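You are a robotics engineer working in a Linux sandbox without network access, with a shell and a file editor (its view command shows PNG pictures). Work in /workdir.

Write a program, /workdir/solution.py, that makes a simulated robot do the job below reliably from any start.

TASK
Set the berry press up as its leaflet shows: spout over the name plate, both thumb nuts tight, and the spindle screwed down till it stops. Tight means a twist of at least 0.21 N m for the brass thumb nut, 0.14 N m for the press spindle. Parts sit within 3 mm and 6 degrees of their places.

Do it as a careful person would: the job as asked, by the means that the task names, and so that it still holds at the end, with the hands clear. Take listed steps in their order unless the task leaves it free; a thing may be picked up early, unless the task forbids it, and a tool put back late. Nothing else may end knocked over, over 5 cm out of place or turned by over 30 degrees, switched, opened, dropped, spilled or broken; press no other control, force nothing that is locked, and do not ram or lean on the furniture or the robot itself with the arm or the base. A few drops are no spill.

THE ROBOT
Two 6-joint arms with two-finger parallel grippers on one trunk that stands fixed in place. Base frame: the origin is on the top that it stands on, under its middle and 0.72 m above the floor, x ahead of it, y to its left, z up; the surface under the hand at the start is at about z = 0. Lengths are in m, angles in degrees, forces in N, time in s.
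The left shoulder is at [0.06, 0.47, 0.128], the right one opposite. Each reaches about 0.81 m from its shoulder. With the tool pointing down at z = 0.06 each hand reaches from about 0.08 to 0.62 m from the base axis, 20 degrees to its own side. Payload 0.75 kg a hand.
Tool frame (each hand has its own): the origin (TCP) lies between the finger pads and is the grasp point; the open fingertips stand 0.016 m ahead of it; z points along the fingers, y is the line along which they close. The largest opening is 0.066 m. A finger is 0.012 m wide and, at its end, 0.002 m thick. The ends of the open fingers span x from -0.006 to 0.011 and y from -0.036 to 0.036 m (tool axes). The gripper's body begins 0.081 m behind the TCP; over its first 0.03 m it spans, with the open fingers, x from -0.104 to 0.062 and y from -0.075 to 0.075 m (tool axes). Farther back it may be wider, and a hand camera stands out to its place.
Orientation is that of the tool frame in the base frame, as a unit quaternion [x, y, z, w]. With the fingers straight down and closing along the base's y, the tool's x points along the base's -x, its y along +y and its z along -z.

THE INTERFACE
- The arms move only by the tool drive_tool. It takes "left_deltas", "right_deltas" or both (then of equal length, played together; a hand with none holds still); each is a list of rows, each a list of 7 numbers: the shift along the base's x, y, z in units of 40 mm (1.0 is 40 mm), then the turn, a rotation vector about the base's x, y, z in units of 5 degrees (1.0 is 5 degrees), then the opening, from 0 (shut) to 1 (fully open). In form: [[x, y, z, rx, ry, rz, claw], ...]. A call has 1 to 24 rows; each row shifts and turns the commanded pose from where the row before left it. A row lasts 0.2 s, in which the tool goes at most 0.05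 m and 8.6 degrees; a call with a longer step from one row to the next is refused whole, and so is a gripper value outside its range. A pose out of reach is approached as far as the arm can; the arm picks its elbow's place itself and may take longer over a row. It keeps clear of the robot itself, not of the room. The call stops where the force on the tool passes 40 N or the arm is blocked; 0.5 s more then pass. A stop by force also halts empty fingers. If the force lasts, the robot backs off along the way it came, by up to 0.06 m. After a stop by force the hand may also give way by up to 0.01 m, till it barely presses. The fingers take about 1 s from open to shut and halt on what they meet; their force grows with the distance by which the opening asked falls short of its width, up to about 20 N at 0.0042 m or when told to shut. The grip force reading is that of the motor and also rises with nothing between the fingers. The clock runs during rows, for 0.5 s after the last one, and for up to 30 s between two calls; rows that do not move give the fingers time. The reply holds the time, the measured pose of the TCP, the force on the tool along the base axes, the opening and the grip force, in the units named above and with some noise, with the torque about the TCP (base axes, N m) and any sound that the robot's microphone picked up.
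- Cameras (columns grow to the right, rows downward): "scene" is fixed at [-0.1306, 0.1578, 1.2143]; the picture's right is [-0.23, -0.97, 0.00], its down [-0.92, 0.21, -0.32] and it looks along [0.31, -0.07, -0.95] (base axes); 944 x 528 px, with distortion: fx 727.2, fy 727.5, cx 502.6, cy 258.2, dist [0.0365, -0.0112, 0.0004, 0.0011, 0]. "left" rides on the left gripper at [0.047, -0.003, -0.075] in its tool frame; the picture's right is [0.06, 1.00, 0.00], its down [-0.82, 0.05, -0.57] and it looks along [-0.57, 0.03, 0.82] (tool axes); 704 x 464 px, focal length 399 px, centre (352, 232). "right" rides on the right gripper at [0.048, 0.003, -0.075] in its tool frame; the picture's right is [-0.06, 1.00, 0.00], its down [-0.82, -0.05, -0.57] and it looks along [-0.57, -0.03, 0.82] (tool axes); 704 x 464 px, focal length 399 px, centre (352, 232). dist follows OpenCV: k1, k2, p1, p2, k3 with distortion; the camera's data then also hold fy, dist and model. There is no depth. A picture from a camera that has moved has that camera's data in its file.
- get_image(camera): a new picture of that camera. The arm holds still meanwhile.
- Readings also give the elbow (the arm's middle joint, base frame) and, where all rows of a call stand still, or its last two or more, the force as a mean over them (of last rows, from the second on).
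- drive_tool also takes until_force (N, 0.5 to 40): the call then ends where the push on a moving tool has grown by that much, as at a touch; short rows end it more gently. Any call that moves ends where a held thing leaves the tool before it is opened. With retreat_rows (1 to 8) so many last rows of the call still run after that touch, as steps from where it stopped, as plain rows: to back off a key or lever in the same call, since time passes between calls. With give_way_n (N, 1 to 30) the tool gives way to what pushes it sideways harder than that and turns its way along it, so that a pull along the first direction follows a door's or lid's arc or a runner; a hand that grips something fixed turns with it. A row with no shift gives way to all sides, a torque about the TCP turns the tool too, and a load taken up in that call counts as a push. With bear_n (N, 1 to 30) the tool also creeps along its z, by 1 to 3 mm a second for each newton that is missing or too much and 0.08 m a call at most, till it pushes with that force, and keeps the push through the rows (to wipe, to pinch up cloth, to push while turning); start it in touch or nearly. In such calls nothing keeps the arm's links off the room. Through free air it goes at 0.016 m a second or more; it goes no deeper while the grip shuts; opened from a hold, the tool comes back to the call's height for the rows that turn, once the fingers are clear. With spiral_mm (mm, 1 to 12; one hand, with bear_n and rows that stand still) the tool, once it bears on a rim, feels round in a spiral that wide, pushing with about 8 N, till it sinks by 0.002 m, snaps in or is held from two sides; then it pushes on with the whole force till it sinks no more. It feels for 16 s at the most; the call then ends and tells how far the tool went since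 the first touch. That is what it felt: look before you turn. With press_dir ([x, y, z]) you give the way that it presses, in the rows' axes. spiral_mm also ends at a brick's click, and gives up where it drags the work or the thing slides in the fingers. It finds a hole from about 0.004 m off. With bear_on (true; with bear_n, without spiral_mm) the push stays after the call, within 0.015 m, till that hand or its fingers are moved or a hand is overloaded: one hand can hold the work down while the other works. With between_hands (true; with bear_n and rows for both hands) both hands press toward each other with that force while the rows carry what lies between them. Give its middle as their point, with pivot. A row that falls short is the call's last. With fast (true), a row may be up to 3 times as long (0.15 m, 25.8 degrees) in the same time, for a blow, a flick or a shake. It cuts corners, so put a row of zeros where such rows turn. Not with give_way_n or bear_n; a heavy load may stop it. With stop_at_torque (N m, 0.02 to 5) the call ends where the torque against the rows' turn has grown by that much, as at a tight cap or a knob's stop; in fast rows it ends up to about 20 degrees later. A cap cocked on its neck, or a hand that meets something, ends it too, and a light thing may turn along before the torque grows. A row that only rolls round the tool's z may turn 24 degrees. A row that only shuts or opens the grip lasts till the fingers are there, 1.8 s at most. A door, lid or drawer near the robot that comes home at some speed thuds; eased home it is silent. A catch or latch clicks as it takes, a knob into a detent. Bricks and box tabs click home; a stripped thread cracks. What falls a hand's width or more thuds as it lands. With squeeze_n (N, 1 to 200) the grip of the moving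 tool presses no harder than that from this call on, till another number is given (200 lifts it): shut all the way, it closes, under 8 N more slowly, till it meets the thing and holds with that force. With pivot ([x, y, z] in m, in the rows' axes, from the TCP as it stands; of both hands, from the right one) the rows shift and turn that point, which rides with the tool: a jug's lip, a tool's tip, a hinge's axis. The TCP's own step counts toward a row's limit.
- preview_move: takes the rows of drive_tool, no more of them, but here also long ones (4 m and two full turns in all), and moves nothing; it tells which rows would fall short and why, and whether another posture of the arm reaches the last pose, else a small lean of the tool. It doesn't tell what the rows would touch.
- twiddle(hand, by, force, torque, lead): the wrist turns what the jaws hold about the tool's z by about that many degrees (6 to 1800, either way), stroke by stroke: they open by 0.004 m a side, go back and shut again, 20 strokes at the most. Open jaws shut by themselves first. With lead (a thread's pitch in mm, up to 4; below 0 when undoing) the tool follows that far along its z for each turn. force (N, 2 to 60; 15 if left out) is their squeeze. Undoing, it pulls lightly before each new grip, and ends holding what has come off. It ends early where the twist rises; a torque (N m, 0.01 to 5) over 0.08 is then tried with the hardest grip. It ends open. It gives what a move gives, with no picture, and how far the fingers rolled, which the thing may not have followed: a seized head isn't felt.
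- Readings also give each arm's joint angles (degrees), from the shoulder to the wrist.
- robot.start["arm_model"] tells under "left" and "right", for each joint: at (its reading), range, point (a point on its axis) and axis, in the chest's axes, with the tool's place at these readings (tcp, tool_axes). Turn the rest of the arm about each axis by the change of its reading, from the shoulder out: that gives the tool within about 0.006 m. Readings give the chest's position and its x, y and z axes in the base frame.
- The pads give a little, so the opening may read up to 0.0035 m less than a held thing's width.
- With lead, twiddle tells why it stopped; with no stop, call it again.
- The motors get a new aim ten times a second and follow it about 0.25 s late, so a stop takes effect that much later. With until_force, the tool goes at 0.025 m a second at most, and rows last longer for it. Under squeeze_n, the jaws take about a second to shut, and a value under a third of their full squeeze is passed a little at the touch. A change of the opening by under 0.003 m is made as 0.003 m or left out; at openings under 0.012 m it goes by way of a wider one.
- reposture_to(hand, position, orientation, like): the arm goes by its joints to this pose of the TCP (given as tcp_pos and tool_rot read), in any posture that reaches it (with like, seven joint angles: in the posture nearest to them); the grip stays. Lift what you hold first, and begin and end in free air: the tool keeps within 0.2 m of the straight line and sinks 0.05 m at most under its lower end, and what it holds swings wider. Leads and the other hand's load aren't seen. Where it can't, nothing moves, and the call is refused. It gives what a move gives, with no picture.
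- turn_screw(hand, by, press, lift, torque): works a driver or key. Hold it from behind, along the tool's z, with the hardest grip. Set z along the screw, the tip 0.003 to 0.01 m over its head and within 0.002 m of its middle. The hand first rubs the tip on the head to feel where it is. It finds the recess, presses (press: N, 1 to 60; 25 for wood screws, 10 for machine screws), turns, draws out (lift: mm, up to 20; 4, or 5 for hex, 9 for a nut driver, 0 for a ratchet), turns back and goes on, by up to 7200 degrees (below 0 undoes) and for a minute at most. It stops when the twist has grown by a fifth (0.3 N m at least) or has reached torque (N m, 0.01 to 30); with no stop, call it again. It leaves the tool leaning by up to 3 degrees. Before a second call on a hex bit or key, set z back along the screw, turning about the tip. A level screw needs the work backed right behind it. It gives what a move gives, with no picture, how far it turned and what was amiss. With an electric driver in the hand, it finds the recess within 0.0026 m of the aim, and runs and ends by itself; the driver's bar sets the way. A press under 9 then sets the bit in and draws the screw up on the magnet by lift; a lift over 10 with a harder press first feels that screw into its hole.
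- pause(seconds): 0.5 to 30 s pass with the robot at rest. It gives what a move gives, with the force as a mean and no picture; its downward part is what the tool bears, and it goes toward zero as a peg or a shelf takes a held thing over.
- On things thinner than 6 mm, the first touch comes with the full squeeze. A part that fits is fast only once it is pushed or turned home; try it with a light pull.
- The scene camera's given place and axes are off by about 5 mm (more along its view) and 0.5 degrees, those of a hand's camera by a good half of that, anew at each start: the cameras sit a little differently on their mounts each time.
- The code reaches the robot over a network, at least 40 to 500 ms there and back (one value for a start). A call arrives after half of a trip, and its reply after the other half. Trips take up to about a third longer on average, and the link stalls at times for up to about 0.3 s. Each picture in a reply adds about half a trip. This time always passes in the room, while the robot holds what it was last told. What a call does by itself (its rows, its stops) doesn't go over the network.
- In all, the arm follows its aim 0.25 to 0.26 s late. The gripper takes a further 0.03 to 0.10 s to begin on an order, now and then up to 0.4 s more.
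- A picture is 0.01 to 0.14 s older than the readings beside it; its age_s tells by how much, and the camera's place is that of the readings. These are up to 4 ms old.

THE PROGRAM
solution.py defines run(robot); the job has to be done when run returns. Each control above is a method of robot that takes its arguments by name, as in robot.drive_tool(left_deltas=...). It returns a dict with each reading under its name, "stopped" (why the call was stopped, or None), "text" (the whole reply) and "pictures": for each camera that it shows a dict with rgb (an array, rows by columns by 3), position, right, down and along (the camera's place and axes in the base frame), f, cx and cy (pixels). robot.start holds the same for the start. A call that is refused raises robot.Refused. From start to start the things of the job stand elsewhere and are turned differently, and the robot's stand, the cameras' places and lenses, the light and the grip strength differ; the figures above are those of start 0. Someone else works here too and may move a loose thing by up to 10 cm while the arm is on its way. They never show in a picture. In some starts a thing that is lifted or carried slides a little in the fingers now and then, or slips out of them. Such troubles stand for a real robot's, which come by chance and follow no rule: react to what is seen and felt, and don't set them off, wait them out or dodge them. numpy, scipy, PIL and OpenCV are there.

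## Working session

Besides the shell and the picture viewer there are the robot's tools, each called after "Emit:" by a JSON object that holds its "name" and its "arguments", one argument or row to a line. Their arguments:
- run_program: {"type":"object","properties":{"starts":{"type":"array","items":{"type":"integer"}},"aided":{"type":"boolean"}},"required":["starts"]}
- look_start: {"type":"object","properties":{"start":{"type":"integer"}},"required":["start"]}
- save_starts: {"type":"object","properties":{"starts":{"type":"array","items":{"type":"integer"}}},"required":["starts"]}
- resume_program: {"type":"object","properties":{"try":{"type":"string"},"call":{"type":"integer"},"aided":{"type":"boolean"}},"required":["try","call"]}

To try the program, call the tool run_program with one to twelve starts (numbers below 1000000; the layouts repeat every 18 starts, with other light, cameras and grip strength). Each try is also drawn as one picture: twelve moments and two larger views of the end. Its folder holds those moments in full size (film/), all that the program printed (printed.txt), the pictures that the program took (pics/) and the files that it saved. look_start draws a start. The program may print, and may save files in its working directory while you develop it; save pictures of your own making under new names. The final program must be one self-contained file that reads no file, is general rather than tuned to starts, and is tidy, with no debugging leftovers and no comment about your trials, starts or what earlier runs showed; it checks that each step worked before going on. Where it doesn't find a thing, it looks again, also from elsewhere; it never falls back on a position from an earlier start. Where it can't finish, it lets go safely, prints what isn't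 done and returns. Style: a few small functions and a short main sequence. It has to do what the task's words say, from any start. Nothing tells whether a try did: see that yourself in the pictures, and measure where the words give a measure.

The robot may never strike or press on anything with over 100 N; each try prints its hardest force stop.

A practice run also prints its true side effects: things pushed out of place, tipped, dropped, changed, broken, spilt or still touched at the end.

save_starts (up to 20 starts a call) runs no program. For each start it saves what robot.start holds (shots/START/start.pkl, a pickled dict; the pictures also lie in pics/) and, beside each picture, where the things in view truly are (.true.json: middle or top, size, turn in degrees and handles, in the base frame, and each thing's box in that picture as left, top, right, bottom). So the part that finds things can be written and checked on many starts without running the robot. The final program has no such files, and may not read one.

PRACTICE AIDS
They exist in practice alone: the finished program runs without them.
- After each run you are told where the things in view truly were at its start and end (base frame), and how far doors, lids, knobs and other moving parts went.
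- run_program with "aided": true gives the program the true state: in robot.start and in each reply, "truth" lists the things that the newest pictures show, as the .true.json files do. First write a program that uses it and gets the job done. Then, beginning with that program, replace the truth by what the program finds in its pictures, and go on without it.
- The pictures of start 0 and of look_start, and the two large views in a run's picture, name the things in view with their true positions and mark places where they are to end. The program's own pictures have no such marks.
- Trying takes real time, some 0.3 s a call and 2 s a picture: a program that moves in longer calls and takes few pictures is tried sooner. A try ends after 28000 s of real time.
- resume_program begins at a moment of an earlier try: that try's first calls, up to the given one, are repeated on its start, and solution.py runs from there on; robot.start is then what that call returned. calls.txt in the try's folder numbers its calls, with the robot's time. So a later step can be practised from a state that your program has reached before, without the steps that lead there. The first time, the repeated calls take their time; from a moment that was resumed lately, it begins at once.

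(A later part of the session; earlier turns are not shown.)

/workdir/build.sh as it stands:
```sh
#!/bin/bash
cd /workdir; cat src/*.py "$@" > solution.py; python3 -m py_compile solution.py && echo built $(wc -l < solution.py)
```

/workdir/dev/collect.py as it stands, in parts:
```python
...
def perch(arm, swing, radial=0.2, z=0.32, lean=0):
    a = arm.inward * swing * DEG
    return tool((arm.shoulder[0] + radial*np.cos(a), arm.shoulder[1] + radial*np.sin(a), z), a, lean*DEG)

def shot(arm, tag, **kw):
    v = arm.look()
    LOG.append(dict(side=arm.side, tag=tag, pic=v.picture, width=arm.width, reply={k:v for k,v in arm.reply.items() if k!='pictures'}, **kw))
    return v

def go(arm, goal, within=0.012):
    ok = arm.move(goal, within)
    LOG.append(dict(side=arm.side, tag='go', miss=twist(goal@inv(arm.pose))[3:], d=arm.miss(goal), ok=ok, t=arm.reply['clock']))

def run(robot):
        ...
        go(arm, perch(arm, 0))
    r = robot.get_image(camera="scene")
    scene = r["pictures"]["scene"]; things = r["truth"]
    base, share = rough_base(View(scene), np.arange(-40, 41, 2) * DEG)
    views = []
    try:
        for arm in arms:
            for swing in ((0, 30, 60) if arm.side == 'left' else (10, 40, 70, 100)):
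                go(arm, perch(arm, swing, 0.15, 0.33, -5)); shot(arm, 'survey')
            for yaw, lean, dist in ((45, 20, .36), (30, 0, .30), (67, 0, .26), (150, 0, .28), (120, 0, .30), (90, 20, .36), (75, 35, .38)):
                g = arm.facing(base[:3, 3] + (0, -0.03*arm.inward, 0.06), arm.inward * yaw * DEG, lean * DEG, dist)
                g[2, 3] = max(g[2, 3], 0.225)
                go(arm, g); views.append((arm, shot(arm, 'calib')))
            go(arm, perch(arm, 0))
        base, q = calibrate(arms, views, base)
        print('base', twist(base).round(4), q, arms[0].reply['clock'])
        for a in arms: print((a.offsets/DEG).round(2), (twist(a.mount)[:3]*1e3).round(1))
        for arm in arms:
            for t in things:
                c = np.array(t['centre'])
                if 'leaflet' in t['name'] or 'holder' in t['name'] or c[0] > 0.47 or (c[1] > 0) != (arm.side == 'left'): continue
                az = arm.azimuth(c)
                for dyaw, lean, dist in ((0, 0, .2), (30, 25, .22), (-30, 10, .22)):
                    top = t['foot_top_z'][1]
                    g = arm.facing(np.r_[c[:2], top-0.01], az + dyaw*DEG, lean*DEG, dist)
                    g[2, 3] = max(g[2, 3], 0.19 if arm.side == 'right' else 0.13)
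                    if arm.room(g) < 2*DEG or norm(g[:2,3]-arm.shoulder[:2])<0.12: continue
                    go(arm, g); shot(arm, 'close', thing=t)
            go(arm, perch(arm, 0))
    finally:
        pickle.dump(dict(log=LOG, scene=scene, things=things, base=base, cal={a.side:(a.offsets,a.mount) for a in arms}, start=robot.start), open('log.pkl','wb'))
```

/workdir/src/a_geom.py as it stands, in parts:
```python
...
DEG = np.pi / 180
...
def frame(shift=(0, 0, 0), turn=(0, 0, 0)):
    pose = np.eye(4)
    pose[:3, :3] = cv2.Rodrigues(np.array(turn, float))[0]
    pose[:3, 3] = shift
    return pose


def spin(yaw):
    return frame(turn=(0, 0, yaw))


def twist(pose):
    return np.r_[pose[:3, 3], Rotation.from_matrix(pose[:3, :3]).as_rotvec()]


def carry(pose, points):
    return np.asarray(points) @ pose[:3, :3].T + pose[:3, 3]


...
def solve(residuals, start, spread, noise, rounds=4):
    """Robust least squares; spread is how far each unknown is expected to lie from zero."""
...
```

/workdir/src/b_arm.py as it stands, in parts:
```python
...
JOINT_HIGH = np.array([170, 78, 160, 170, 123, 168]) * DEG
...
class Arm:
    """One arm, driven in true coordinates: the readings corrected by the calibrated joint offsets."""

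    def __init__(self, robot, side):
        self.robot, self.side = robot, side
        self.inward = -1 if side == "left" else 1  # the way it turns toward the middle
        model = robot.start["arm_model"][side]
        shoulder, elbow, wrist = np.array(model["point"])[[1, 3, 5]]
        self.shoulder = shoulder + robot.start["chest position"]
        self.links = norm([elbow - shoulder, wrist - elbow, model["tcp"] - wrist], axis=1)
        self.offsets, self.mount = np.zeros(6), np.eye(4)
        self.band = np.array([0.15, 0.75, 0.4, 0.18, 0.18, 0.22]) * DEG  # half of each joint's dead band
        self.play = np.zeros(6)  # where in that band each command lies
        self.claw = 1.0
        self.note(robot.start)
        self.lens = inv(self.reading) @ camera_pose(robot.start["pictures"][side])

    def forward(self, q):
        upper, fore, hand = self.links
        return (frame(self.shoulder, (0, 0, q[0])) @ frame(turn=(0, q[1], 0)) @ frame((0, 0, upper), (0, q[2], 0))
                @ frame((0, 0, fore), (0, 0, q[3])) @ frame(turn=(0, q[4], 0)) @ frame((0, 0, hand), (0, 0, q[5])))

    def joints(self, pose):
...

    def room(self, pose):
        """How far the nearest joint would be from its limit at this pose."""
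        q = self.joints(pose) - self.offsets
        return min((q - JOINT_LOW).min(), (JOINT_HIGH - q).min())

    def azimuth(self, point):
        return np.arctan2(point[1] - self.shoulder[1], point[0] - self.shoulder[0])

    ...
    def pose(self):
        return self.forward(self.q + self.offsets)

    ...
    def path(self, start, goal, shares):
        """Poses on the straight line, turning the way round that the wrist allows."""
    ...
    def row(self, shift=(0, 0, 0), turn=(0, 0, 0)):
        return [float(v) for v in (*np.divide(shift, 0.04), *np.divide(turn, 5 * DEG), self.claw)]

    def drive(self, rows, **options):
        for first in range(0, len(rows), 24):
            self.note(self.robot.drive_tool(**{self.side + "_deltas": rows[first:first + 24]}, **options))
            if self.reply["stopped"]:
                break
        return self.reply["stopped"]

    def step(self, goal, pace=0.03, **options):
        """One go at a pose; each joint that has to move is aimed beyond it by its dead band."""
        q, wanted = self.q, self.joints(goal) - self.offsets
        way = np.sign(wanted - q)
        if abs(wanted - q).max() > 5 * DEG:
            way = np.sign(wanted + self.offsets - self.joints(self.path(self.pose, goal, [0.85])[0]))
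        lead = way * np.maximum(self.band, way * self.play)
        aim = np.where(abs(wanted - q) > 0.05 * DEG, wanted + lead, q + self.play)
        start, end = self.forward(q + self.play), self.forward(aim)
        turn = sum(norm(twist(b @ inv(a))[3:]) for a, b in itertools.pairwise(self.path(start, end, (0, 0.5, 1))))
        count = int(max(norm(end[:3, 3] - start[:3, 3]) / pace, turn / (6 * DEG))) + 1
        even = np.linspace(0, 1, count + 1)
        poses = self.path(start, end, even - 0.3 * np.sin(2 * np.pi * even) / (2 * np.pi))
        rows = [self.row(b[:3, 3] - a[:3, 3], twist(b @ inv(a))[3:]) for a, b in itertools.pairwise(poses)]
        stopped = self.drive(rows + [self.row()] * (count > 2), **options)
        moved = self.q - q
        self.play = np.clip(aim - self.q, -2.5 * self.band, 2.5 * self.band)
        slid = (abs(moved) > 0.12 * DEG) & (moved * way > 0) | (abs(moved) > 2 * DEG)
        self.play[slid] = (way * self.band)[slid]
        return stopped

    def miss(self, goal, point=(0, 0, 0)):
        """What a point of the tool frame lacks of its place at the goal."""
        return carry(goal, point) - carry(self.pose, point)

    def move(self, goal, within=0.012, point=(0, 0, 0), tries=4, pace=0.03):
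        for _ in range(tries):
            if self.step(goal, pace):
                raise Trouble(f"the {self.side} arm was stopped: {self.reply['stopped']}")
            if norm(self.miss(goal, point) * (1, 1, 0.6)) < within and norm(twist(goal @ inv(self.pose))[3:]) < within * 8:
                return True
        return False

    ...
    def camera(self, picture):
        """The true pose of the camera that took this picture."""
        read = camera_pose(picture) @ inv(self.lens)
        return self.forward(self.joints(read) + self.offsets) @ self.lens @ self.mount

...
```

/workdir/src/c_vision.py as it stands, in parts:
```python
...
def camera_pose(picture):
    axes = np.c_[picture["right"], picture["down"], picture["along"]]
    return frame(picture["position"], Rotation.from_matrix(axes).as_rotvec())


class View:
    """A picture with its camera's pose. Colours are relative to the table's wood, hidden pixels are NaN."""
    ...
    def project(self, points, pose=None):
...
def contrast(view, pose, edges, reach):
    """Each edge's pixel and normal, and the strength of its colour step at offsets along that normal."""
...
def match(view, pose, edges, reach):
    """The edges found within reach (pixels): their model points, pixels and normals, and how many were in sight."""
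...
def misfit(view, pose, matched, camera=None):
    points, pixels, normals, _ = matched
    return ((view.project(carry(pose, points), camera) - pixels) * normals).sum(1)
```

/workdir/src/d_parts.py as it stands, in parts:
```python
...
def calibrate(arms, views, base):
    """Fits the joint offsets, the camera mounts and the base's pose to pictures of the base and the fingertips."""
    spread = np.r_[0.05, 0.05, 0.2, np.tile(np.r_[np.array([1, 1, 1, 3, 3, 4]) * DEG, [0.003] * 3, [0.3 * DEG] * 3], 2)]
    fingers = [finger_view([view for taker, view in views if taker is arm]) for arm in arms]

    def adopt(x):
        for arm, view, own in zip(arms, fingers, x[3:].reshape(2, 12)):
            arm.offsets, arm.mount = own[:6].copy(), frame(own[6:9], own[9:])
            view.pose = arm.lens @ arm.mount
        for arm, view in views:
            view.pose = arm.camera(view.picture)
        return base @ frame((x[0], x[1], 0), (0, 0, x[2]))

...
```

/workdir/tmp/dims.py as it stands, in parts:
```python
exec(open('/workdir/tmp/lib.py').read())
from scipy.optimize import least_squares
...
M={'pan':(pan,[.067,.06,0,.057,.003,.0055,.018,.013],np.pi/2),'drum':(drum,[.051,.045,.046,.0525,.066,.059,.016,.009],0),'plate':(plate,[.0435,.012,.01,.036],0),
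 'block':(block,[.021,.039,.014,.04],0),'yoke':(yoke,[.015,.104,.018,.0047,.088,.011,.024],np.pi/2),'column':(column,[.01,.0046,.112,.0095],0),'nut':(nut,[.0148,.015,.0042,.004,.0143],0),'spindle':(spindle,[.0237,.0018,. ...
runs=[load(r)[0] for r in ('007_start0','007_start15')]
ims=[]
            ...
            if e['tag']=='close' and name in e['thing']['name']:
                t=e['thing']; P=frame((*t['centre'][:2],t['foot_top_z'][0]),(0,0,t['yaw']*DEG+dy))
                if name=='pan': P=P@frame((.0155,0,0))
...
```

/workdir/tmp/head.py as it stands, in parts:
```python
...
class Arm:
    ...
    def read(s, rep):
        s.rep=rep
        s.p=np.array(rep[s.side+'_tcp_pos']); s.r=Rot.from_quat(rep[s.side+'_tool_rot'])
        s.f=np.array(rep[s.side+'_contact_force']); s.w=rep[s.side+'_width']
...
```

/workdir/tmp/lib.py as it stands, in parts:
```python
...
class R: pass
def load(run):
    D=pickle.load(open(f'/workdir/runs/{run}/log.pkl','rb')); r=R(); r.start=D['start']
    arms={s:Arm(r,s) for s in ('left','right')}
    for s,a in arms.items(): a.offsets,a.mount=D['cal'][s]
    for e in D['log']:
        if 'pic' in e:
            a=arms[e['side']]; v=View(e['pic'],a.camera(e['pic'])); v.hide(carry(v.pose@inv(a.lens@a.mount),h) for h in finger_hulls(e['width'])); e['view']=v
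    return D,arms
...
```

View /workdir/tmp/m.png

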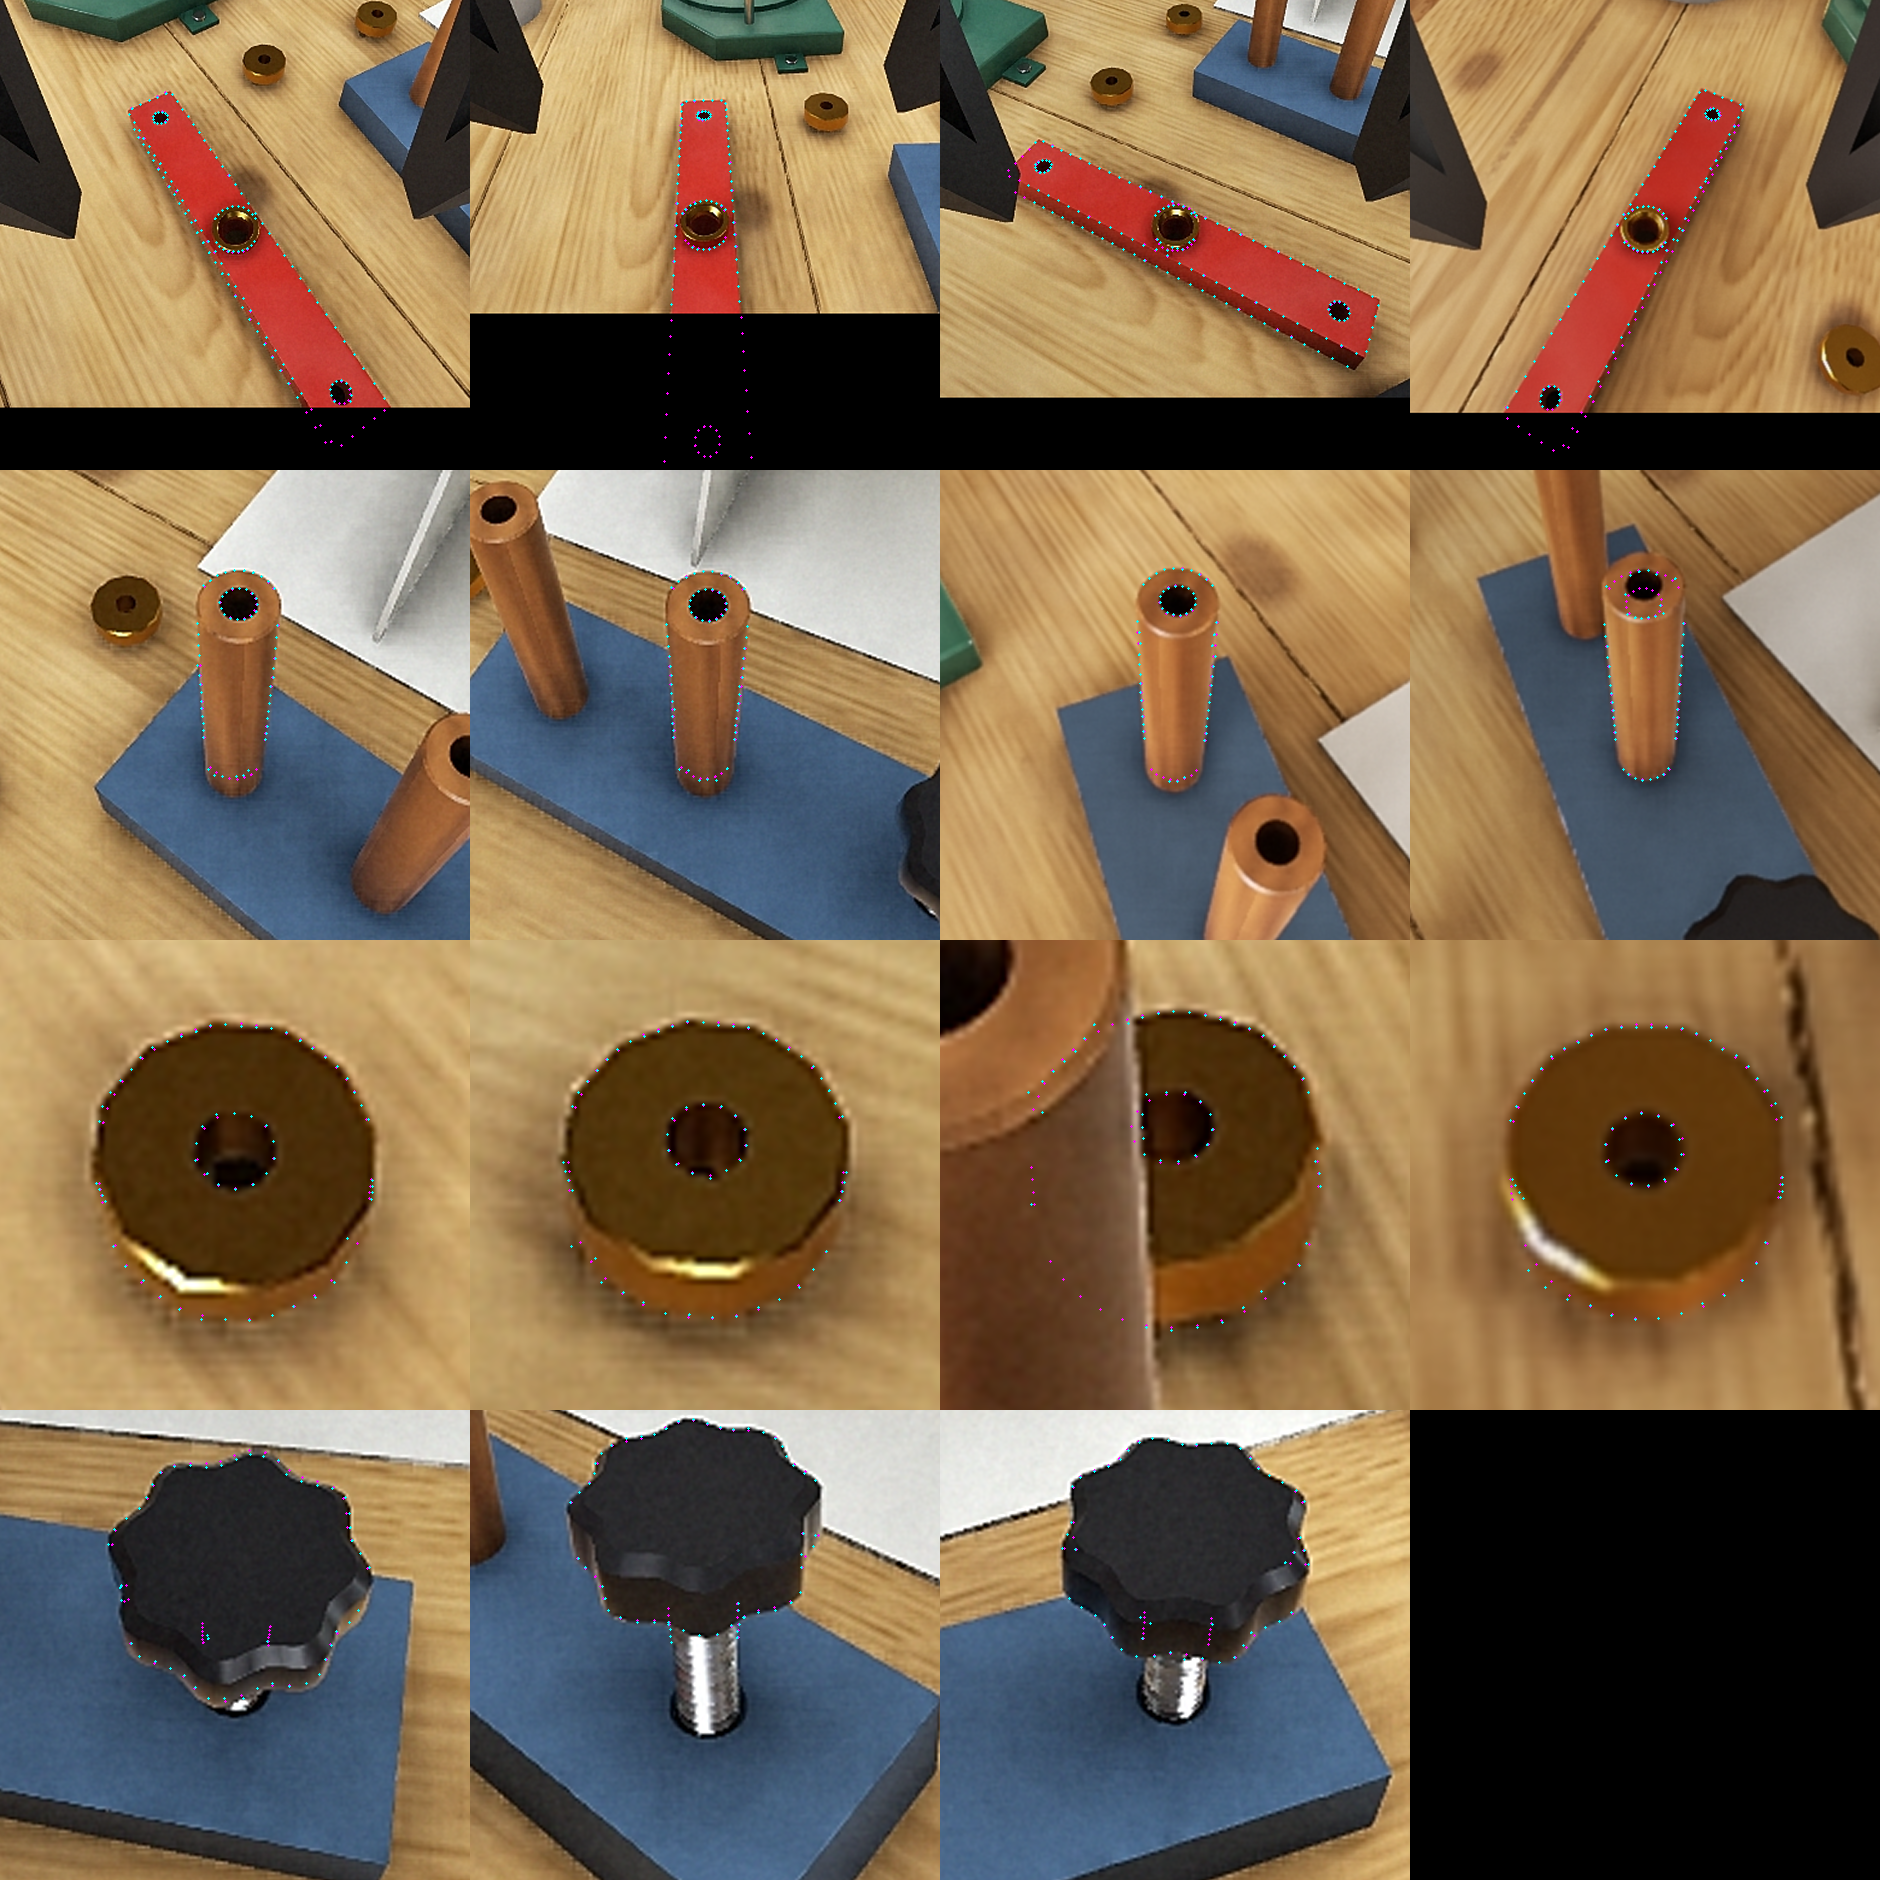

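```bash
cd /workdir && cat > tmp/kin2.py <<'E'
src=open('/workdir/tmp/dims.py').read(); exec(src[:src.index('runs=[load')])
import os
NOM={'pan':[.0665,.061,.003,.0564,.006,.0055,.0137,.0128],'drum':[.0512,.0447,.046,.0522,.067,.0585,.0155,.0095],'plate':[.0435,.0098,.0108,.036],'block':[.021,.0392,.014,.04],
 'yoke':[.015,.104,.016,.0046,.088,.0115,.024],'column':[.01,.0044,.112,.0095],'nut':[.0146,.015,.0042,.004,.0143],'spindle':[.0238,.0016,.085,.073,.006]}
def quick(v,P,f,coarse=14):
    eye=carry(inv(P),v.pose[:3,3]); e=f(eye); best=[]
    for dx in np.arange(-coarse,coarse+1,2)*1e-3:
        for dy in np.arange(-coarse,coarse+1,2)*1e-3:
            st=contrast(v,frame((dx,dy,0))@P,e,2)[3]; best.append((np.clip(np.nan_to_num(st).max(1),0,.05).mean(),dx,dy))
    x=np.r_[max(best)[1:],0,0]; pose=lambda x: frame(x[:3])@P@spin(x[3])
    for reach in (5,4,3,2.5):
        m=match(v,pose(x),e,reach)
        if len(m[0])<10: return None,0
        x=solve(lambda x: misfit(v,pose(x),m),x,np.array([.02,.02,.005,.03]),reach/4,3)
    return m,(abs(misfit(v,pose(x),m))<1).sum()/len(e)
for run in sys.argv[1:]:
    D,arms=load(run); obs=[]
    for e in D['log']:
        if 'view' not in e: continue
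        v=e['view']; q=arms[e['side']].joints(camera_pose(v.picture)@inv(arms[e['side']].lens))
        if e['tag'] in('calib','survey'):
            m,s=quick(v,D['base'],base_edges,6)
            if s>.4: obs.append((e['side'],q,v.picture,'base',m,e['tag']))
        for t in D['things']:
            name=[k for k in M if k in t['name'].split()[-1]]
            if not name or t['centre'][0]>.47 or (t['centre'][1]>0)!=(e['side']=='left'): continue
            name=name[0]
            if not(e['tag']=='survey' or (e['tag']=='close' and e['thing']==t)): continue
            P=frame((*t['centre'][:2],t['foot_top_z'][0]),(0,0,t['yaw']*DEG+M[name][2]))
            if name=='pan': P=P@frame((.0157,0,0))
            u=v.project(P[:3,3])
            if not(0<u[0]<704 and 0<u[1]<464): continue
            m,s=quick(v,P,lambda eye: M[name][0](eye,NOM[name]))
            if s>.55: obs.append((e['side'],q,v.picture,(name,P),m,e['tag']))
    print(run,len(obs)); pickle.dump((obs,D['base'],D['cal'],D['start']),open(f'/workdir/tmp/obs_{run}.pkl','wb'))
E
python3 tmp/kin2.py 007_start0 007_start15
cat > tmp/kin3.py <<'E'
exec(open('/workdir/tmp/lib.py').read())
def torques(q):
    u,f=q[1],q[1]+q[2]
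    d=(frame(turn=(0,f,0))@spin(q[3])@frame(turn=(0,q[4],0)))[:3,2]; ax4=frame(turn=(0,f,0))[:3,2]; ax5=(frame(turn=(0,f,0))@spin(q[3]))[:3,1]
    hand=.9*.08*d; g=np.array([0,0,-9.81])
    t3=9.81*((.6*.15+.9*.3)*np.sin(f)+hand[0]); t2=t3+9.81*(.8*.2+1.5*.306)*np.sin(u)
    return np.array([0,t2,t3,np.cross(hand,g)@ax4,np.cross(hand,g)@ax5,0])
for run in sys.argv[1:]:
    obs,base,cal,start=pickle.load(open(f'/workdir/tmp/obs_{run}.pkl','rb')); r=R(); r.start=start
    keys=sorted({tuple(o[3][1][:2,3]) for o in obs if o[3]!='base'})
    V=[View(o[2]) for o in obs]
    for name,on in (('offsets',''),('sag','k'),('shoulder','s'),('tilt','t'),('links','l'),('gain','g'),('sag+shoulder+tilt','kst'),('all','kstlg')):
        arms={s:Arm(r,s) for s in ('left','right')}; sh={s:a.shoulder.copy() for s,a in arms.items()}; ln=arms['left'].links.copy()
        z=lambda c,v: np.array(v) if c in on else np.array(v)*1e-4
        per=np.r_[np.array([1,1,1,3,3,4])*DEG,[.003]*3,[.3*DEG]*3,z('k',np.array([.2,.3,1,1])*DEG),z('s',[.005]*3),z('t',[.01]*2),z('l',[.003]*3),z('g',[.01]*6)]
        spread=np.r_[.02,.02,.05,per,per,np.tile([.0004,.0004,.006],len(keys))]; n=len(per)
        def res(x):
            out=[]
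            for (side,q,pic,what,m,tag),v in zip(obs,V):
                a=arms[side]; p=x[3:][:n] if side=='left' else x[3+n:][:n]
                a.shoulder=np.zeros(3); a.links=ln+p[21:24]
                cam=frame(sh[side]+p[16:19],(*p[19:21],0))@a.forward(q*(1+p[24:30])+p[:6]+np.r_[0,p[12:16],0]*torques(q))@a.lens@frame(p[6:9],p[9:12])
                if what=='base': P=base@frame((x[0],x[1],0),(0,0,x[2]))
                else:
                    d=x[3+2*n+3*keys.index(tuple(what[1][:2,3])):][:3]; P=what[1]@frame((d[0],d[1],0),(0,0,d[2]))
                out.append(misfit(v,P,m,cam))
            return np.concatenate(out)
        x=np.zeros(len(spread))
        for i,s in enumerate(('left','right')): x[3+i*n:][:12]=np.r_[cal[s][0],twist(cal[s][1])]
        x=solve(res,x,spread,10,2); x=solve(res,x,spread,3,3); rr=res(x)
        print(run,name,'median',np.median(abs(rr)).round(3),'cost',np.log1p(rr**2).mean().round(3),'base',twist(base@frame((x[0],x[1],0),(0,0,x[2])))[[0,1,5]])
        for i in range(2):
            p=x[3+i*n:][:n]; print('    off',(p[:6]/DEG).round(2),'mnt',(p[6:9]*1e3).round(1),*(['k',(p[12:16]/DEG).round(2)]*('k' in on)),*(['sh',(p[16:19]*1e3).round(1)]*('s' in on)),*(['t',(p[19:21]/DEG).round(2)]*('t' in on)),*(['l',(p[21:24]*1e3).round(1)]*('l' in on)),*(['g',(p[24:30]*100).round(1)]*('g' in on)))
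E
(python3 tmp/kin3.py 007_start0 > tmp/a.txt &  python3 tmp/kin3.py 007_start15 > tmp/b.txt; wait; cat tmp/a.txt tmp/b.txt)
```

```text
007_start0 62
007_start15 65
007_start0 offsets median 0.92 cost 0.785 base [ 0.2493 -0.0181 -0.0935]
    off [-0.45 -0.47  0.36  0.29 -1.11  4.29] mnt [-5.1  0.3  0.7]
    off [ 0.01  1.58 -1.51 -2.1   3.44  0.67] mnt [1.3 2.8 2.1]
007_start0 sag median 0.778 cost 0.688 base [ 0.2495 -0.0179 -0.0942]
    off [-0.46 -0.35  0.75  0.34 -0.87  4.27] mnt [-4.9 -0.1  0.9] k [ 0.01 -0.18  0.88  0.15]
    off [-0.21  2.29 -4.14 -2.01  3.98  0.49] mnt [2.5 0.1 3.9] k [-0.11  0.53 -0.32  0.13]
007_start0 shoulder median 0.544 cost 0.479 base [ 0.2494 -0.0192 -0.0828]
    off [-0.03 -0.15 -0.18  0.35 -0.95  4.26] mnt [-4.2  2.6 -0. ] sh [-5.1 -0.3 -3.1]
    off [ 0.67  0.42 -0.28 -1.9   3.21  0.51] mnt [1.7 1.  2.8] sh [10.1  0.3 -1.5]
007_start0 tilt median 0.696 cost 0.661 base [ 0.2495 -0.0185 -0.0944]
    off [-0.36 -0.44  0.2   0.34 -1.03  4.43] mnt [-5.5  1.3  0.3] t [-0.15  0.65]
    off [ 0.21  1.66 -0.74 -2.08  2.83  0.68] mnt [-0.3  2.2  3.1] t [ 0.1  -1.49]
007_start0 links median 0.717 cost 0.639 base [ 0.2499 -0.0151 -0.0918]
    off [-0.3  -0.36  0.12  0.3  -1.03  4.23] mnt [-5.   2.2 -0.4] l [-3.6 -1.6 -1.6]
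    off [-0.17  0.98 -0.75 -1.99  3.64  0.43] mnt [ 2.2 -0.1  3.6] l [5.5 7.1 3. ]
007_start0 gain median 0.679 cost 0.605 base [ 0.2512 -0.0168 -0.0908]
    off [-0.18 -0.38  0.82  0.26 -1.56  4.25] mnt [-5.5  0.9 -0.7] g [ 0.  -0.3 -0.3  0.2  0.2  0.3]
    off [ 0.51  1.86 -1.67 -2.01  2.84  0.28] mnt [1.2 1.6 2.1] g [-1.4 -1.2  0.2  0.8  0.2 -0.1]
007_start0 sag+shoulder+tilt median 0.463 cost 0.395 base [ 0.2498 -0.0191 -0.0854]
    off [-0.07  0.31 -0.22  0.34 -1.09  4.32] mnt [-4.7  2.3  1.6] k [0.   0.04 0.41 0.38] sh [-4.   0.6 -0.8] t [-0.66  0.14]
    off [ 0.57  0.18  0.17 -1.93  3.06  0.45] mnt [1.3 0.9 0.5] k [-0.04 -0.09 -1.11 -0.02] sh [ 9.5  1.2 -2.9] t [-0.48 -0.2 ]
007_start0 all median 0.44 cost 0.377 base [ 0.2498 -0.0187 -0.0852]
    off [ 0.23  0.13 -0.1   0.33 -0.74  4.32] mnt [-5.   2.4  1.2] k [-0.01  0.07  0.3   0.15] sh [-2.8 -0.6 -2.5] t [-0.68  0.16] l [ 0.1 -0.4 -0.4] g [ 0.5  0.2 -0.1 -0.1 -0.2  0.1]
    off [ 0.72  0.33  0.5  -1.91  3.95  0.38] mnt [1.6 0.3 1.4] k [-0.07 -0.08 -0.22 -0.92] sh [ 8.9 -0.1 -3.9] t [-0.38 -0.24] l [2.7 2.  1. ] g [-0.3 -0.  -0.4  0.6 -0.8 -0.1]
007_start15 offsets median 0.639 cost 0.586 base [ 0.1906 -0.0249 -0.2278]
    off [ 0.67 -0.89  0.43 -2.9  -1.25  0.1 ] mnt [ 3.2 -2.4  3.9]
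    off [-0.13  0.23 -0.31 -0.48  0.82  2.86] mnt [ 1.   3.3 -0.9]
007_start15 sag median 0.584 cost 0.531 base [ 0.1907 -0.0249 -0.2279]
    off [ 0.64 -0.7   1.99 -2.79 -0.94  0.08] mnt [ 3.5 -3.2  4.2] k [ 0.   -0.53  1.18  0.69]
    off [-0.17  0.28 -0.8  -0.46  1.13  2.82] mnt [1.  1.8 0.5] k [0.   0.04 0.45 0.42]
007_start15 shoulder median 0.509 cost 0.461 base [ 0.1896 -0.0245 -0.2196]
    off [ 1.17 -0.59 -0.25 -2.9  -0.94  0.1 ] mnt [3.4 0.6 3.1] sh [-5.8  1.4 -4.4]
    off [ 0.28 -0.04 -0.35 -0.43  1.07  2.78] mnt [ 1.2  2.7 -0.9] sh [ 3.3  0.6 -2.6]
007_start15 tilt median 0.542 cost 0.452 base [ 0.1908 -0.0251 -0.2263]
    off [ 0.84 -1.19  0.07 -2.88 -0.92  0.25] mnt [ 2.4 -1.6  2.8] t [0.25 1.08]
    off [-0.1   0.4  -0.1  -0.47  0.64  2.88] mnt [ 0.7  3.8 -0.7] t [ 0.22 -0.4 ]
007_start15 links median 0.611 cost 0.546 base [ 0.1908 -0.0229 -0.2262]
    off [ 0.76 -0.9   0.37 -2.91 -1.23  0.09] mnt [3.  0.5 1.5] l [-2.8 -1.2  1. ]
    off [-0.09 -0.19  0.04 -0.48  0.82  2.81] mnt [0.9 1.4 1.5] l [3.  3.2 0.4]
007_start15 gain median 0.574 cost 0.507 base [ 0.1902 -0.0234 -0.2252]
    off [ 1.19 -0.92  0.81 -2.92 -1.31  0.12] mnt [ 2.6 -1.7  3.4] g [ 0.6 -0.  -0.2 -0.8  0.2  0.2]
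    off [ 0.4   0.31 -0.67 -0.49 -0.02  2.78] mnt [ 0.5  3.4 -0.8] g [-0.6  0.1  0.5  0.3  0.6  0.1]
007_start15 sag+shoulder+tilt median 0.46 cost 0.376 base [ 0.1899 -0.0248 -0.2211]
    off [ 1.06 -0.32 -0.28 -2.9  -1.    0.19] mnt [ 2.7 -0.1  4.1] k [-0.    0.01  0.35  0.28] sh [-3.8  2.2 -1. ] t [-0.36  0.56]
    off [ 0.22 -0.26 -0.08 -0.42  1.01  2.79] mnt [ 1.3  3.2 -1.1] k [ 0.04 -0.04 -0.05  0.26] sh [ 3.2  0.8 -3.1] t [ 0.01 -0.05]
007_start15 all median 0.45 cost 0.364 base [ 0.19   -0.0243 -0.221 ]
    off [ 1.19 -0.17 -0.31 -2.89 -0.71  0.2 ] mnt [2.8 0.5 2.5] k [-0.05  0.01 -0.15  0.26] sh [-2.9  1.1 -1.6] t [-0.34  0.58] l [-0.4 -1.8  1.8] g [ 0.2  0.3 -0.1 -0.9 -0.2 -0.1]
    off [ 0.4  -0.01  0.13 -0.42  0.17  2.78] mnt [1.3 2.4 0.3] k [-0.02 -0.03 -0.01  0.68] sh [ 2.9  0.  -1.7] t [ 0.05 -0.07] l [ 0.8  0.6 -1.1] g [-0.3  0.7  0.1  0.1  0.5  0. ]
```

```bash
cd /workdir && python3 - <<'E'
s=open('tmp/kin3.py').read()
s=s.replace("""(('offsets',''),('sag','k'),('shoulder','s'),('tilt','t'),('links','l'),('gain','g'),('sag+shoulder+tilt','kst'),('all','kstlg'))""","""(('calibonly',''),('offsets',''),('shoulder','s'),('st','st'),('kst','kst'))""")
s=s.replace("def res(x):\n            out=[]","def res(x,cams=None):\n            out=[]")
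s=s.replace("                if what=='base': P=","                if cams is not None: cams.append(cam)\n                if what!='base' or (name=='calibonly' and tag!='calib'): continue\n                if what=='base': P=")
s=s.replace("z('s',[.005]*3),z('t',[.01]*2)","z('s',[.002,.002,.003]),z('t',[.006]*2)")
s=s.replace("np.tile([.0004,.0004,.006],len(keys))]","[]]").replace("return np.concatenate(out)","return np.r_[np.concatenate(out),*[(x[3+i*n+6:][:3]-cal[s][1][:3,3])*1e4 for i,s in enumerate(('left','right'))]]").replace("x=solve(res,x,spread,10,2); x=solve(res,x,spread,3,3)","x=solve(res,x,spread,3,2); x=solve(res,x,spread,1,3)")
s+="""
        cams=[]; res(x,cams); Z={}
        for (side,q,pic,what,m,tag),v,cam in zip(obs,V,cams):
            if tag=='close':
                y=solve(lambda y: misfit(v,frame(y[:3])@what[1]@spin(y[3]),m,cam),np.zeros(4),np.array([.02,.02,.02,.05]),3,8); Z.setdefault(what[0],[]).append(y[2]*1e3)
        print('   Z',{k:np.round(z,1).tolist() for k,z in Z.items()})
"""
open('tmp/kin4.py','w').write(s)
E
(python3 tmp/kin4.py 007_start0 > tmp/a.txt &  python3 tmp/kin4.py 007_start15 > tmp/b.txt; wait; cat tmp/a.txt tmp/b.txt)
```

```text
007_start0 calibonly median 0.502 cost 0.52 base [ 0.2442 -0.0234 -0.0965]
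    off [-1.19 -0.16  0.5   0.26 -1.6   3.52] mnt [-4.7  1.8 -0.9]
    off [ 0.02  0.42 -0.21 -1.97  3.28  0.53] mnt [ 1.5 -1.1  1.7]
   Z {'pan': [1.1, 0.4, 1.2], 'plate': [3.0, 1.7, 2.9], 'block': [1.1, 0.3, 2.5], 'yoke': [2.7, 2.9], 'column': [-0.6, -1.4, -1.6, -5.3, -2.3, -3.4], 'spindle': [-2.3, -3.5], 'nut': [-2.9, -5.2, -4.4, -5.1, -6.5, -5.6]}
007_start0 offsets median 0.553 cost 0.546 base [ 0.2444 -0.023  -0.096 ]
    off [-1.12 -0.38  0.37  0.23 -1.4   3.97] mnt [-4.6  2.1  0.9]
    off [ 0.01  0.42 -0.33 -1.94  3.34  0.23] mnt [ 1.5 -0.8  2.2]
   Z {'pan': [0.6, -0.3, 0.7], 'plate': [2.9, 1.6, 2.7], 'block': [1.4, 0.6, 2.7], 'yoke': [2.9, 3.1], 'column': [-0.1, -1.1, -1.2, -4.8, -1.9, -3.0], 'spindle': [-2.0, -3.4], 'nut': [-2.7, -4.9, -4.2, -4.8, -6.2, -5.5]}
007_start0 shoulder median 0.496 cost 0.502 base [ 0.2468 -0.0231 -0.0959]
    off [-0.79 -0.39  0.1   0.25 -1.11  4.24] mnt [-4.6  1.8 -0.2] sh [-0.3 -1.8 -2.6]
    off [-0.37  0.29 -0.38 -1.95  3.5  -0.  ] mnt [ 1.5 -0.9  1.7] sh [ 0.3  1.8 -1.8]
   Z {'pan': [0.6, -0.3, 0.7], 'plate': [2.8, 1.5, 2.6], 'block': [1.2, 0.4, 2.4], 'yoke': [2.2, 2.3], 'column': [-0.9, -1.9, -1.9, -5.7, -2.8, -3.8], 'spindle': [-2.8, -4.1], 'nut': [-3.1, -5.4, -4.6, -5.2, -6.6, -5.7]}
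007_start0 st median 0.47 cost 0.475 base [ 0.2465 -0.0234 -0.0986]
    off [-0.86 -0.49 -0.11  0.32 -0.96  4.18] mnt [-4.6  1.8 -0.6] sh [-0.3 -1.8 -3. ] t [0.13 0.35]
    off [-0.39  0.56 -0.01 -1.86  3.24 -0.03] mnt [ 1.3 -0.8  1.3] sh [ 0.3  1.8 -1.9] t [ 0.26 -0.54]
   Z {'pan': [0.8, -0.1, 1.0], 'plate': [2.0, 0.9, 1.7], 'block': [0.6, -0.0, 1.7], 'yoke': [1.6, 1.5], 'column': [-1.5, -1.7, -2.4, -6.6, -2.9, -4.2], 'spindle': [-2.2, -4.6], 'nut': [-3.2, -5.2, -4.8, -4.7, -5.9, -5.4]}
007_start0 kst median 0.433 cost 0.45 base [ 0.2468 -0.025  -0.1004]
    off [-0.92  0.23  1.3   0.33 -1.04  4.51] mnt [-4.6  1.7  0.7] k [ 0.   -0.45  0.95  1.17] sh [-0.4 -2.  -1.1] t [-0.33  0.14]
    off [-0.5   0.13  1.07 -1.89  3.24  0.02] mnt [ 1.5 -0.8 -0.2] k [ 0.03 -0.23  0.06 -0.05] sh [ 0.3  2.  -3. ] t [ 0.17 -0.46]
   Z {'pan': [0.9, 0.6, 1.3], 'plate': [1.0, 0.1, 1.0], 'block': [0.1, -0.3, 1.4], 'yoke': [1.6, 1.3], 'column': [-1.6, -2.3, -2.5, -6.8, -3.6, -4.4], 'spindle': [-3.1, -4.6], 'nut': [-3.1, -5.6, -4.8, -4.7, -6.2, -5.3]}
007_start15 calibonly median 0.466 cost 0.397 base [ 0.1888 -0.0275 -0.2237]
    off [ 0.6  -0.74  0.53 -3.09 -1.59 -0.21] mnt [ 3.4 -0.5  3.1]
    off [-0.13 -0.3   0.33 -0.42  0.64  2.54] mnt [0.7 0.2 0.2]
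   Z {'pan': [-1.2, -1.5, -0.8], 'drum': [1.1, 0.4, 1.6], 'plate': [4.4, 3.2, 3.7], 'block': [1.3, 0.1, 2.8], 'yoke': [-0.8, -1.4, -2.3], 'column': [-2.3, -5.4, -2.8, 0.9, 0.7, -2.3], 'nut': [-5.1, -7.6, -4.0, -8.0, -8.1]}
007_start15 offsets median 0.502 cost 0.438 base [ 0.1888 -0.0273 -0.2255]
    off [ 0.6  -0.8   0.32 -3.08 -1.34  0.15] mnt [3.5 0.2 4.1]
    off [-0.11 -0.24  0.15 -0.42  0.78  2.75] mnt [0.7 0.2 0.5]
   Z {'pan': [-1.2, -1.3, -0.9], 'drum': [1.3, 0.8, 1.7], 'plate': [4.6, 3.7, 3.9], 'block': [1.9, 0.9, 3.3], 'yoke': [-0.5, -0.9, -2.1], 'column': [-1.8, -4.8, -2.3, 1.5, 1.4, -1.7], 'nut': [-4.8, -7.2, -3.6, -7.5, -7.7]}
007_start15 shoulder median 0.441 cost 0.398 base [ 0.1895 -0.0271 -0.2251]
    off [ 0.65 -0.75 -0.28 -3.08 -0.86  0.17] mnt [3.5 0.7 3.2] sh [ 0.1  0.4 -4.2]
    off [-0.17 -0.21 -0.62 -0.43  1.4   2.51] mnt [0.7 0.3 0.2] sh [-0.1 -0.4 -5.1]
   Z {'pan': [-1.3, -1.1, -0.8], 'drum': [1.2, 0.8, 1.7], 'plate': [4.3, 3.8, 3.7], 'block': [1.5, 0.7, 3.0], 'yoke': [-0.9, -1.4, -2.2], 'column': [-2.8, -5.4, -3.1, 0.4, 0.6, -2.6], 'nut': [-5.4, -7.4, -4.1, -8.1, -8.2]}
007_start15 st median 0.415 cost 0.352 base [ 0.1905 -0.027  -0.2267]
    off [ 0.73 -0.89 -0.07 -2.93 -1.04  0.01] mnt [ 3.2 -0.1  3.2] sh [ 0.1  0.1 -3. ] t [-0.02  0.68]
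    off [-0.28 -0.22 -0.63 -0.45  1.41  2.54] mnt [0.7 0.3 0.2] sh [-0.1 -0.1 -5. ] t [0.   0.07]
   Z {'pan': [-1.2, -1.3, -0.7], 'drum': [-1.0, -1.2, -0.8], 'plate': [1.3, 0.7, 0.6], 'block': [-1.1, -1.8, 0.2], 'yoke': [-0.6, -1.2, -2.0], 'column': [-2.8, -5.5, -3.1, 0.5, 0.5, -2.5], 'nut': [-5.3, -7.4, -3.9, -8.0, -8.1]}
007_start15 kst median 0.419 cost 0.323 base [ 0.1907 -0.0283 -0.228 ]
    off [ 0.69 -0.06 -0.22 -2.92 -0.73  0.11] mnt [ 3.4 -0.5  3.2] k [-0.03 -0.13  0.69  0.26] sh [ 0.1  0.1 -3.4] t [-0.33  0.53]
    off [-0.32 -0.1   0.24 -0.49  1.57  2.65] mnt [0.7 0.3 0.2] k [ 0.05 -0.24  1.14  0.49] sh [-0.1 -0.1 -5.8] t [ 0.55 -0.05]
   Z {'pan': [-0.8, -0.1, -0.1], 'drum': [-0.5, -0.3, 0.0], 'plate': [1.0, 0.4, 0.4], 'block': [-1.2, -2.1, 0.1], 'yoke': [-0.2, -2.0, -1.3], 'column': [-2.7, -6.2, -2.8, 0.4, -0.4, -2.4], 'nut': [-5.0, -7.8, -3.6, -7.9, -8.0]}
```

```bash
cd /workdir
python3 - <<'E'
s=open('src/b_arm.py').read()
s=s.replace("self.offsets, self.mount = np.zeros(6), np.eye(4)\n","self.stand, self.offsets, self.mount = np.eye(4), np.zeros(6), np.eye(4)\n")
s=s.replace('''"""One arm, driven in true coordinates: the readings corrected by the calibrated joint offsets."""''','''"""One arm, driven in true coordinates: its readings corrected for its stand and its joint offsets."""''')
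a=s.index("    def room(self"); b=s.index("    def azimuth")
s=s[:a]+'''    def true(self, q):
        """The tool's true pose at these joint readings."""
        return self.stand @ self.forward(q + self.offsets)

    def aim(self, pose):
        """The joint readings at which the tool truly has this pose."""
        return self.joints(inv(self.stand) @ pose) - self.offsets

'''+s[b:]
s=s.replace("return self.forward(self.q + self.offsets)","return self.true(self.q)")
a=s.index("    def step(self"); b=s.index("    def miss")
s=s[:a]+'''    def step(self, goal, pace=0.028, **options):
        """One go at a pose; the command leads each moving joint by its dead band."""
        start, q = self.pose, self.q
        turn = sum(norm(twist(b @ inv(a))[3:]) for a, b in itertools.pairwise(self.path(start, goal, (0, 0.5, 1))))
        count = int(max(norm(goal[:3, 3] - start[:3, 3]) / pace, turn / (4.5 * DEG))) + 1
        even = np.linspace(0, 1, count + 1)
        route = np.array([self.aim(p) for p in self.path(start, goal, even - 0.04 * np.sin(2 * np.pi * even))])
        leads = [self.play]
        for change in np.diff(route, axis=0):
            way = np.sign(change) * (abs(change) * count > 0.05 * DEG)
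            leads.append(np.where(way, way * np.maximum(self.band, way * leads[-1]), leads[-1]))
        commands = np.vstack([q + self.play, q + 0.2 * self.play + 0.8 * leads[1], route[1:] + leads[1:]])
        rows = []
        for a, b in itertools.pairwise(map(self.forward, commands)):
            shift, turn = b[:3, 3] - a[:3, 3], twist(b @ inv(a))[3:]
            pieces = int(max(norm(shift) / 0.045, norm(turn) / (8 * DEG))) + 1
            rows += [self.row(shift / pieces, turn / pieces)] * pieces
        stopped = self.drive(rows + [self.row()] * (count > 2), **options)
        slid = ((self.q - q) * way > 0.12 * DEG) | (abs(self.q - q) > 2 * DEG)
        self.play = np.where(slid, np.sign(leads[-1]) * self.band, np.clip(commands[-1] - self.q, -2.5 * self.band, 2.5 * self.band))
        return stopped

'''+s[b:]
s=s.replace("tries=4, pace=0.03","tries=4, pace=0.028")
s=s.replace("""        read = camera_pose(picture) @ inv(self.lens)
        return self.forward(self.joints(read) + self.offsets) @ self.lens @ self.mount""","""        return self.true(self.joints(camera_pose(picture) @ inv(self.lens))) @ self.lens @ self.mount""")
open('src/b_arm.py','w').write(s)
s=open('src/d_parts.py').read()
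s=s.replace("""    spread = np.r_[0.05, 0.05, 0.2, np.tile(np.r_[np.array([1, 1, 1, 3, 3, 4]) * DEG, [0.003] * 3, [0.3 * DEG] * 3], 2)]
""","""    per_arm = np.r_[np.array([1, 1, 1, 3, 3, 4]) * DEG, [0.003] * 3, [0.3 * DEG] * 3, 0.002, 0.002, 0.003, [0.35 * DEG] * 2]
    spread = np.r_[0.05, 0.05, 0.2, per_arm, per_arm]
""")
s=s.replace("x[3:].reshape(2, 12)","x[3:].reshape(2, -1)").replace("frame(own[6:9], own[9:])\n","frame(own[6:9], own[9:12])\n            arm.stand = frame(arm.shoulder + own[12:15], (*own[15:], 0)) @ frame(-arm.shoulder)\n")
open('src/d_parts.py','w').write(s)
s=open('dev/collect.py').read()
s=s.replace("(a.offsets,a.mount)","(a.offsets,a.mount,a.stand)")
s=s.replace("go(arm, perch(arm, swing, 0.15, 0.33, -5)); shot(arm, 'survey')","go(arm, perch(arm, swing, 0.15, 0.33, -5)); v = shot(arm, 'survey')\n                if swing in (60, 70): views.append((arm, v))")
s=s.replace("for dyaw, lean, dist in ((0, 0, .2), (30, 25, .22), (-30, 10, .22)):","for dyaw, lean, dist in ((0, 0, .2),):")
s=s.replace("arm.room(g) < 2*DEG or","(arm.aim(g)>JOINT_HIGH).any() or")
open('dev/collect.py','w').write(s)
s=open('tmp/lib.py').read()
s=s.replace("a.offsets,a.mount=D['cal'][s]","a.offsets,a.mount,a.stand=(*D['cal'][s],np.eye(4))[:3]")
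open('tmp/lib.py','w').write(s)
E
./build.sh dev/collect.py
```

```text
built 488
```

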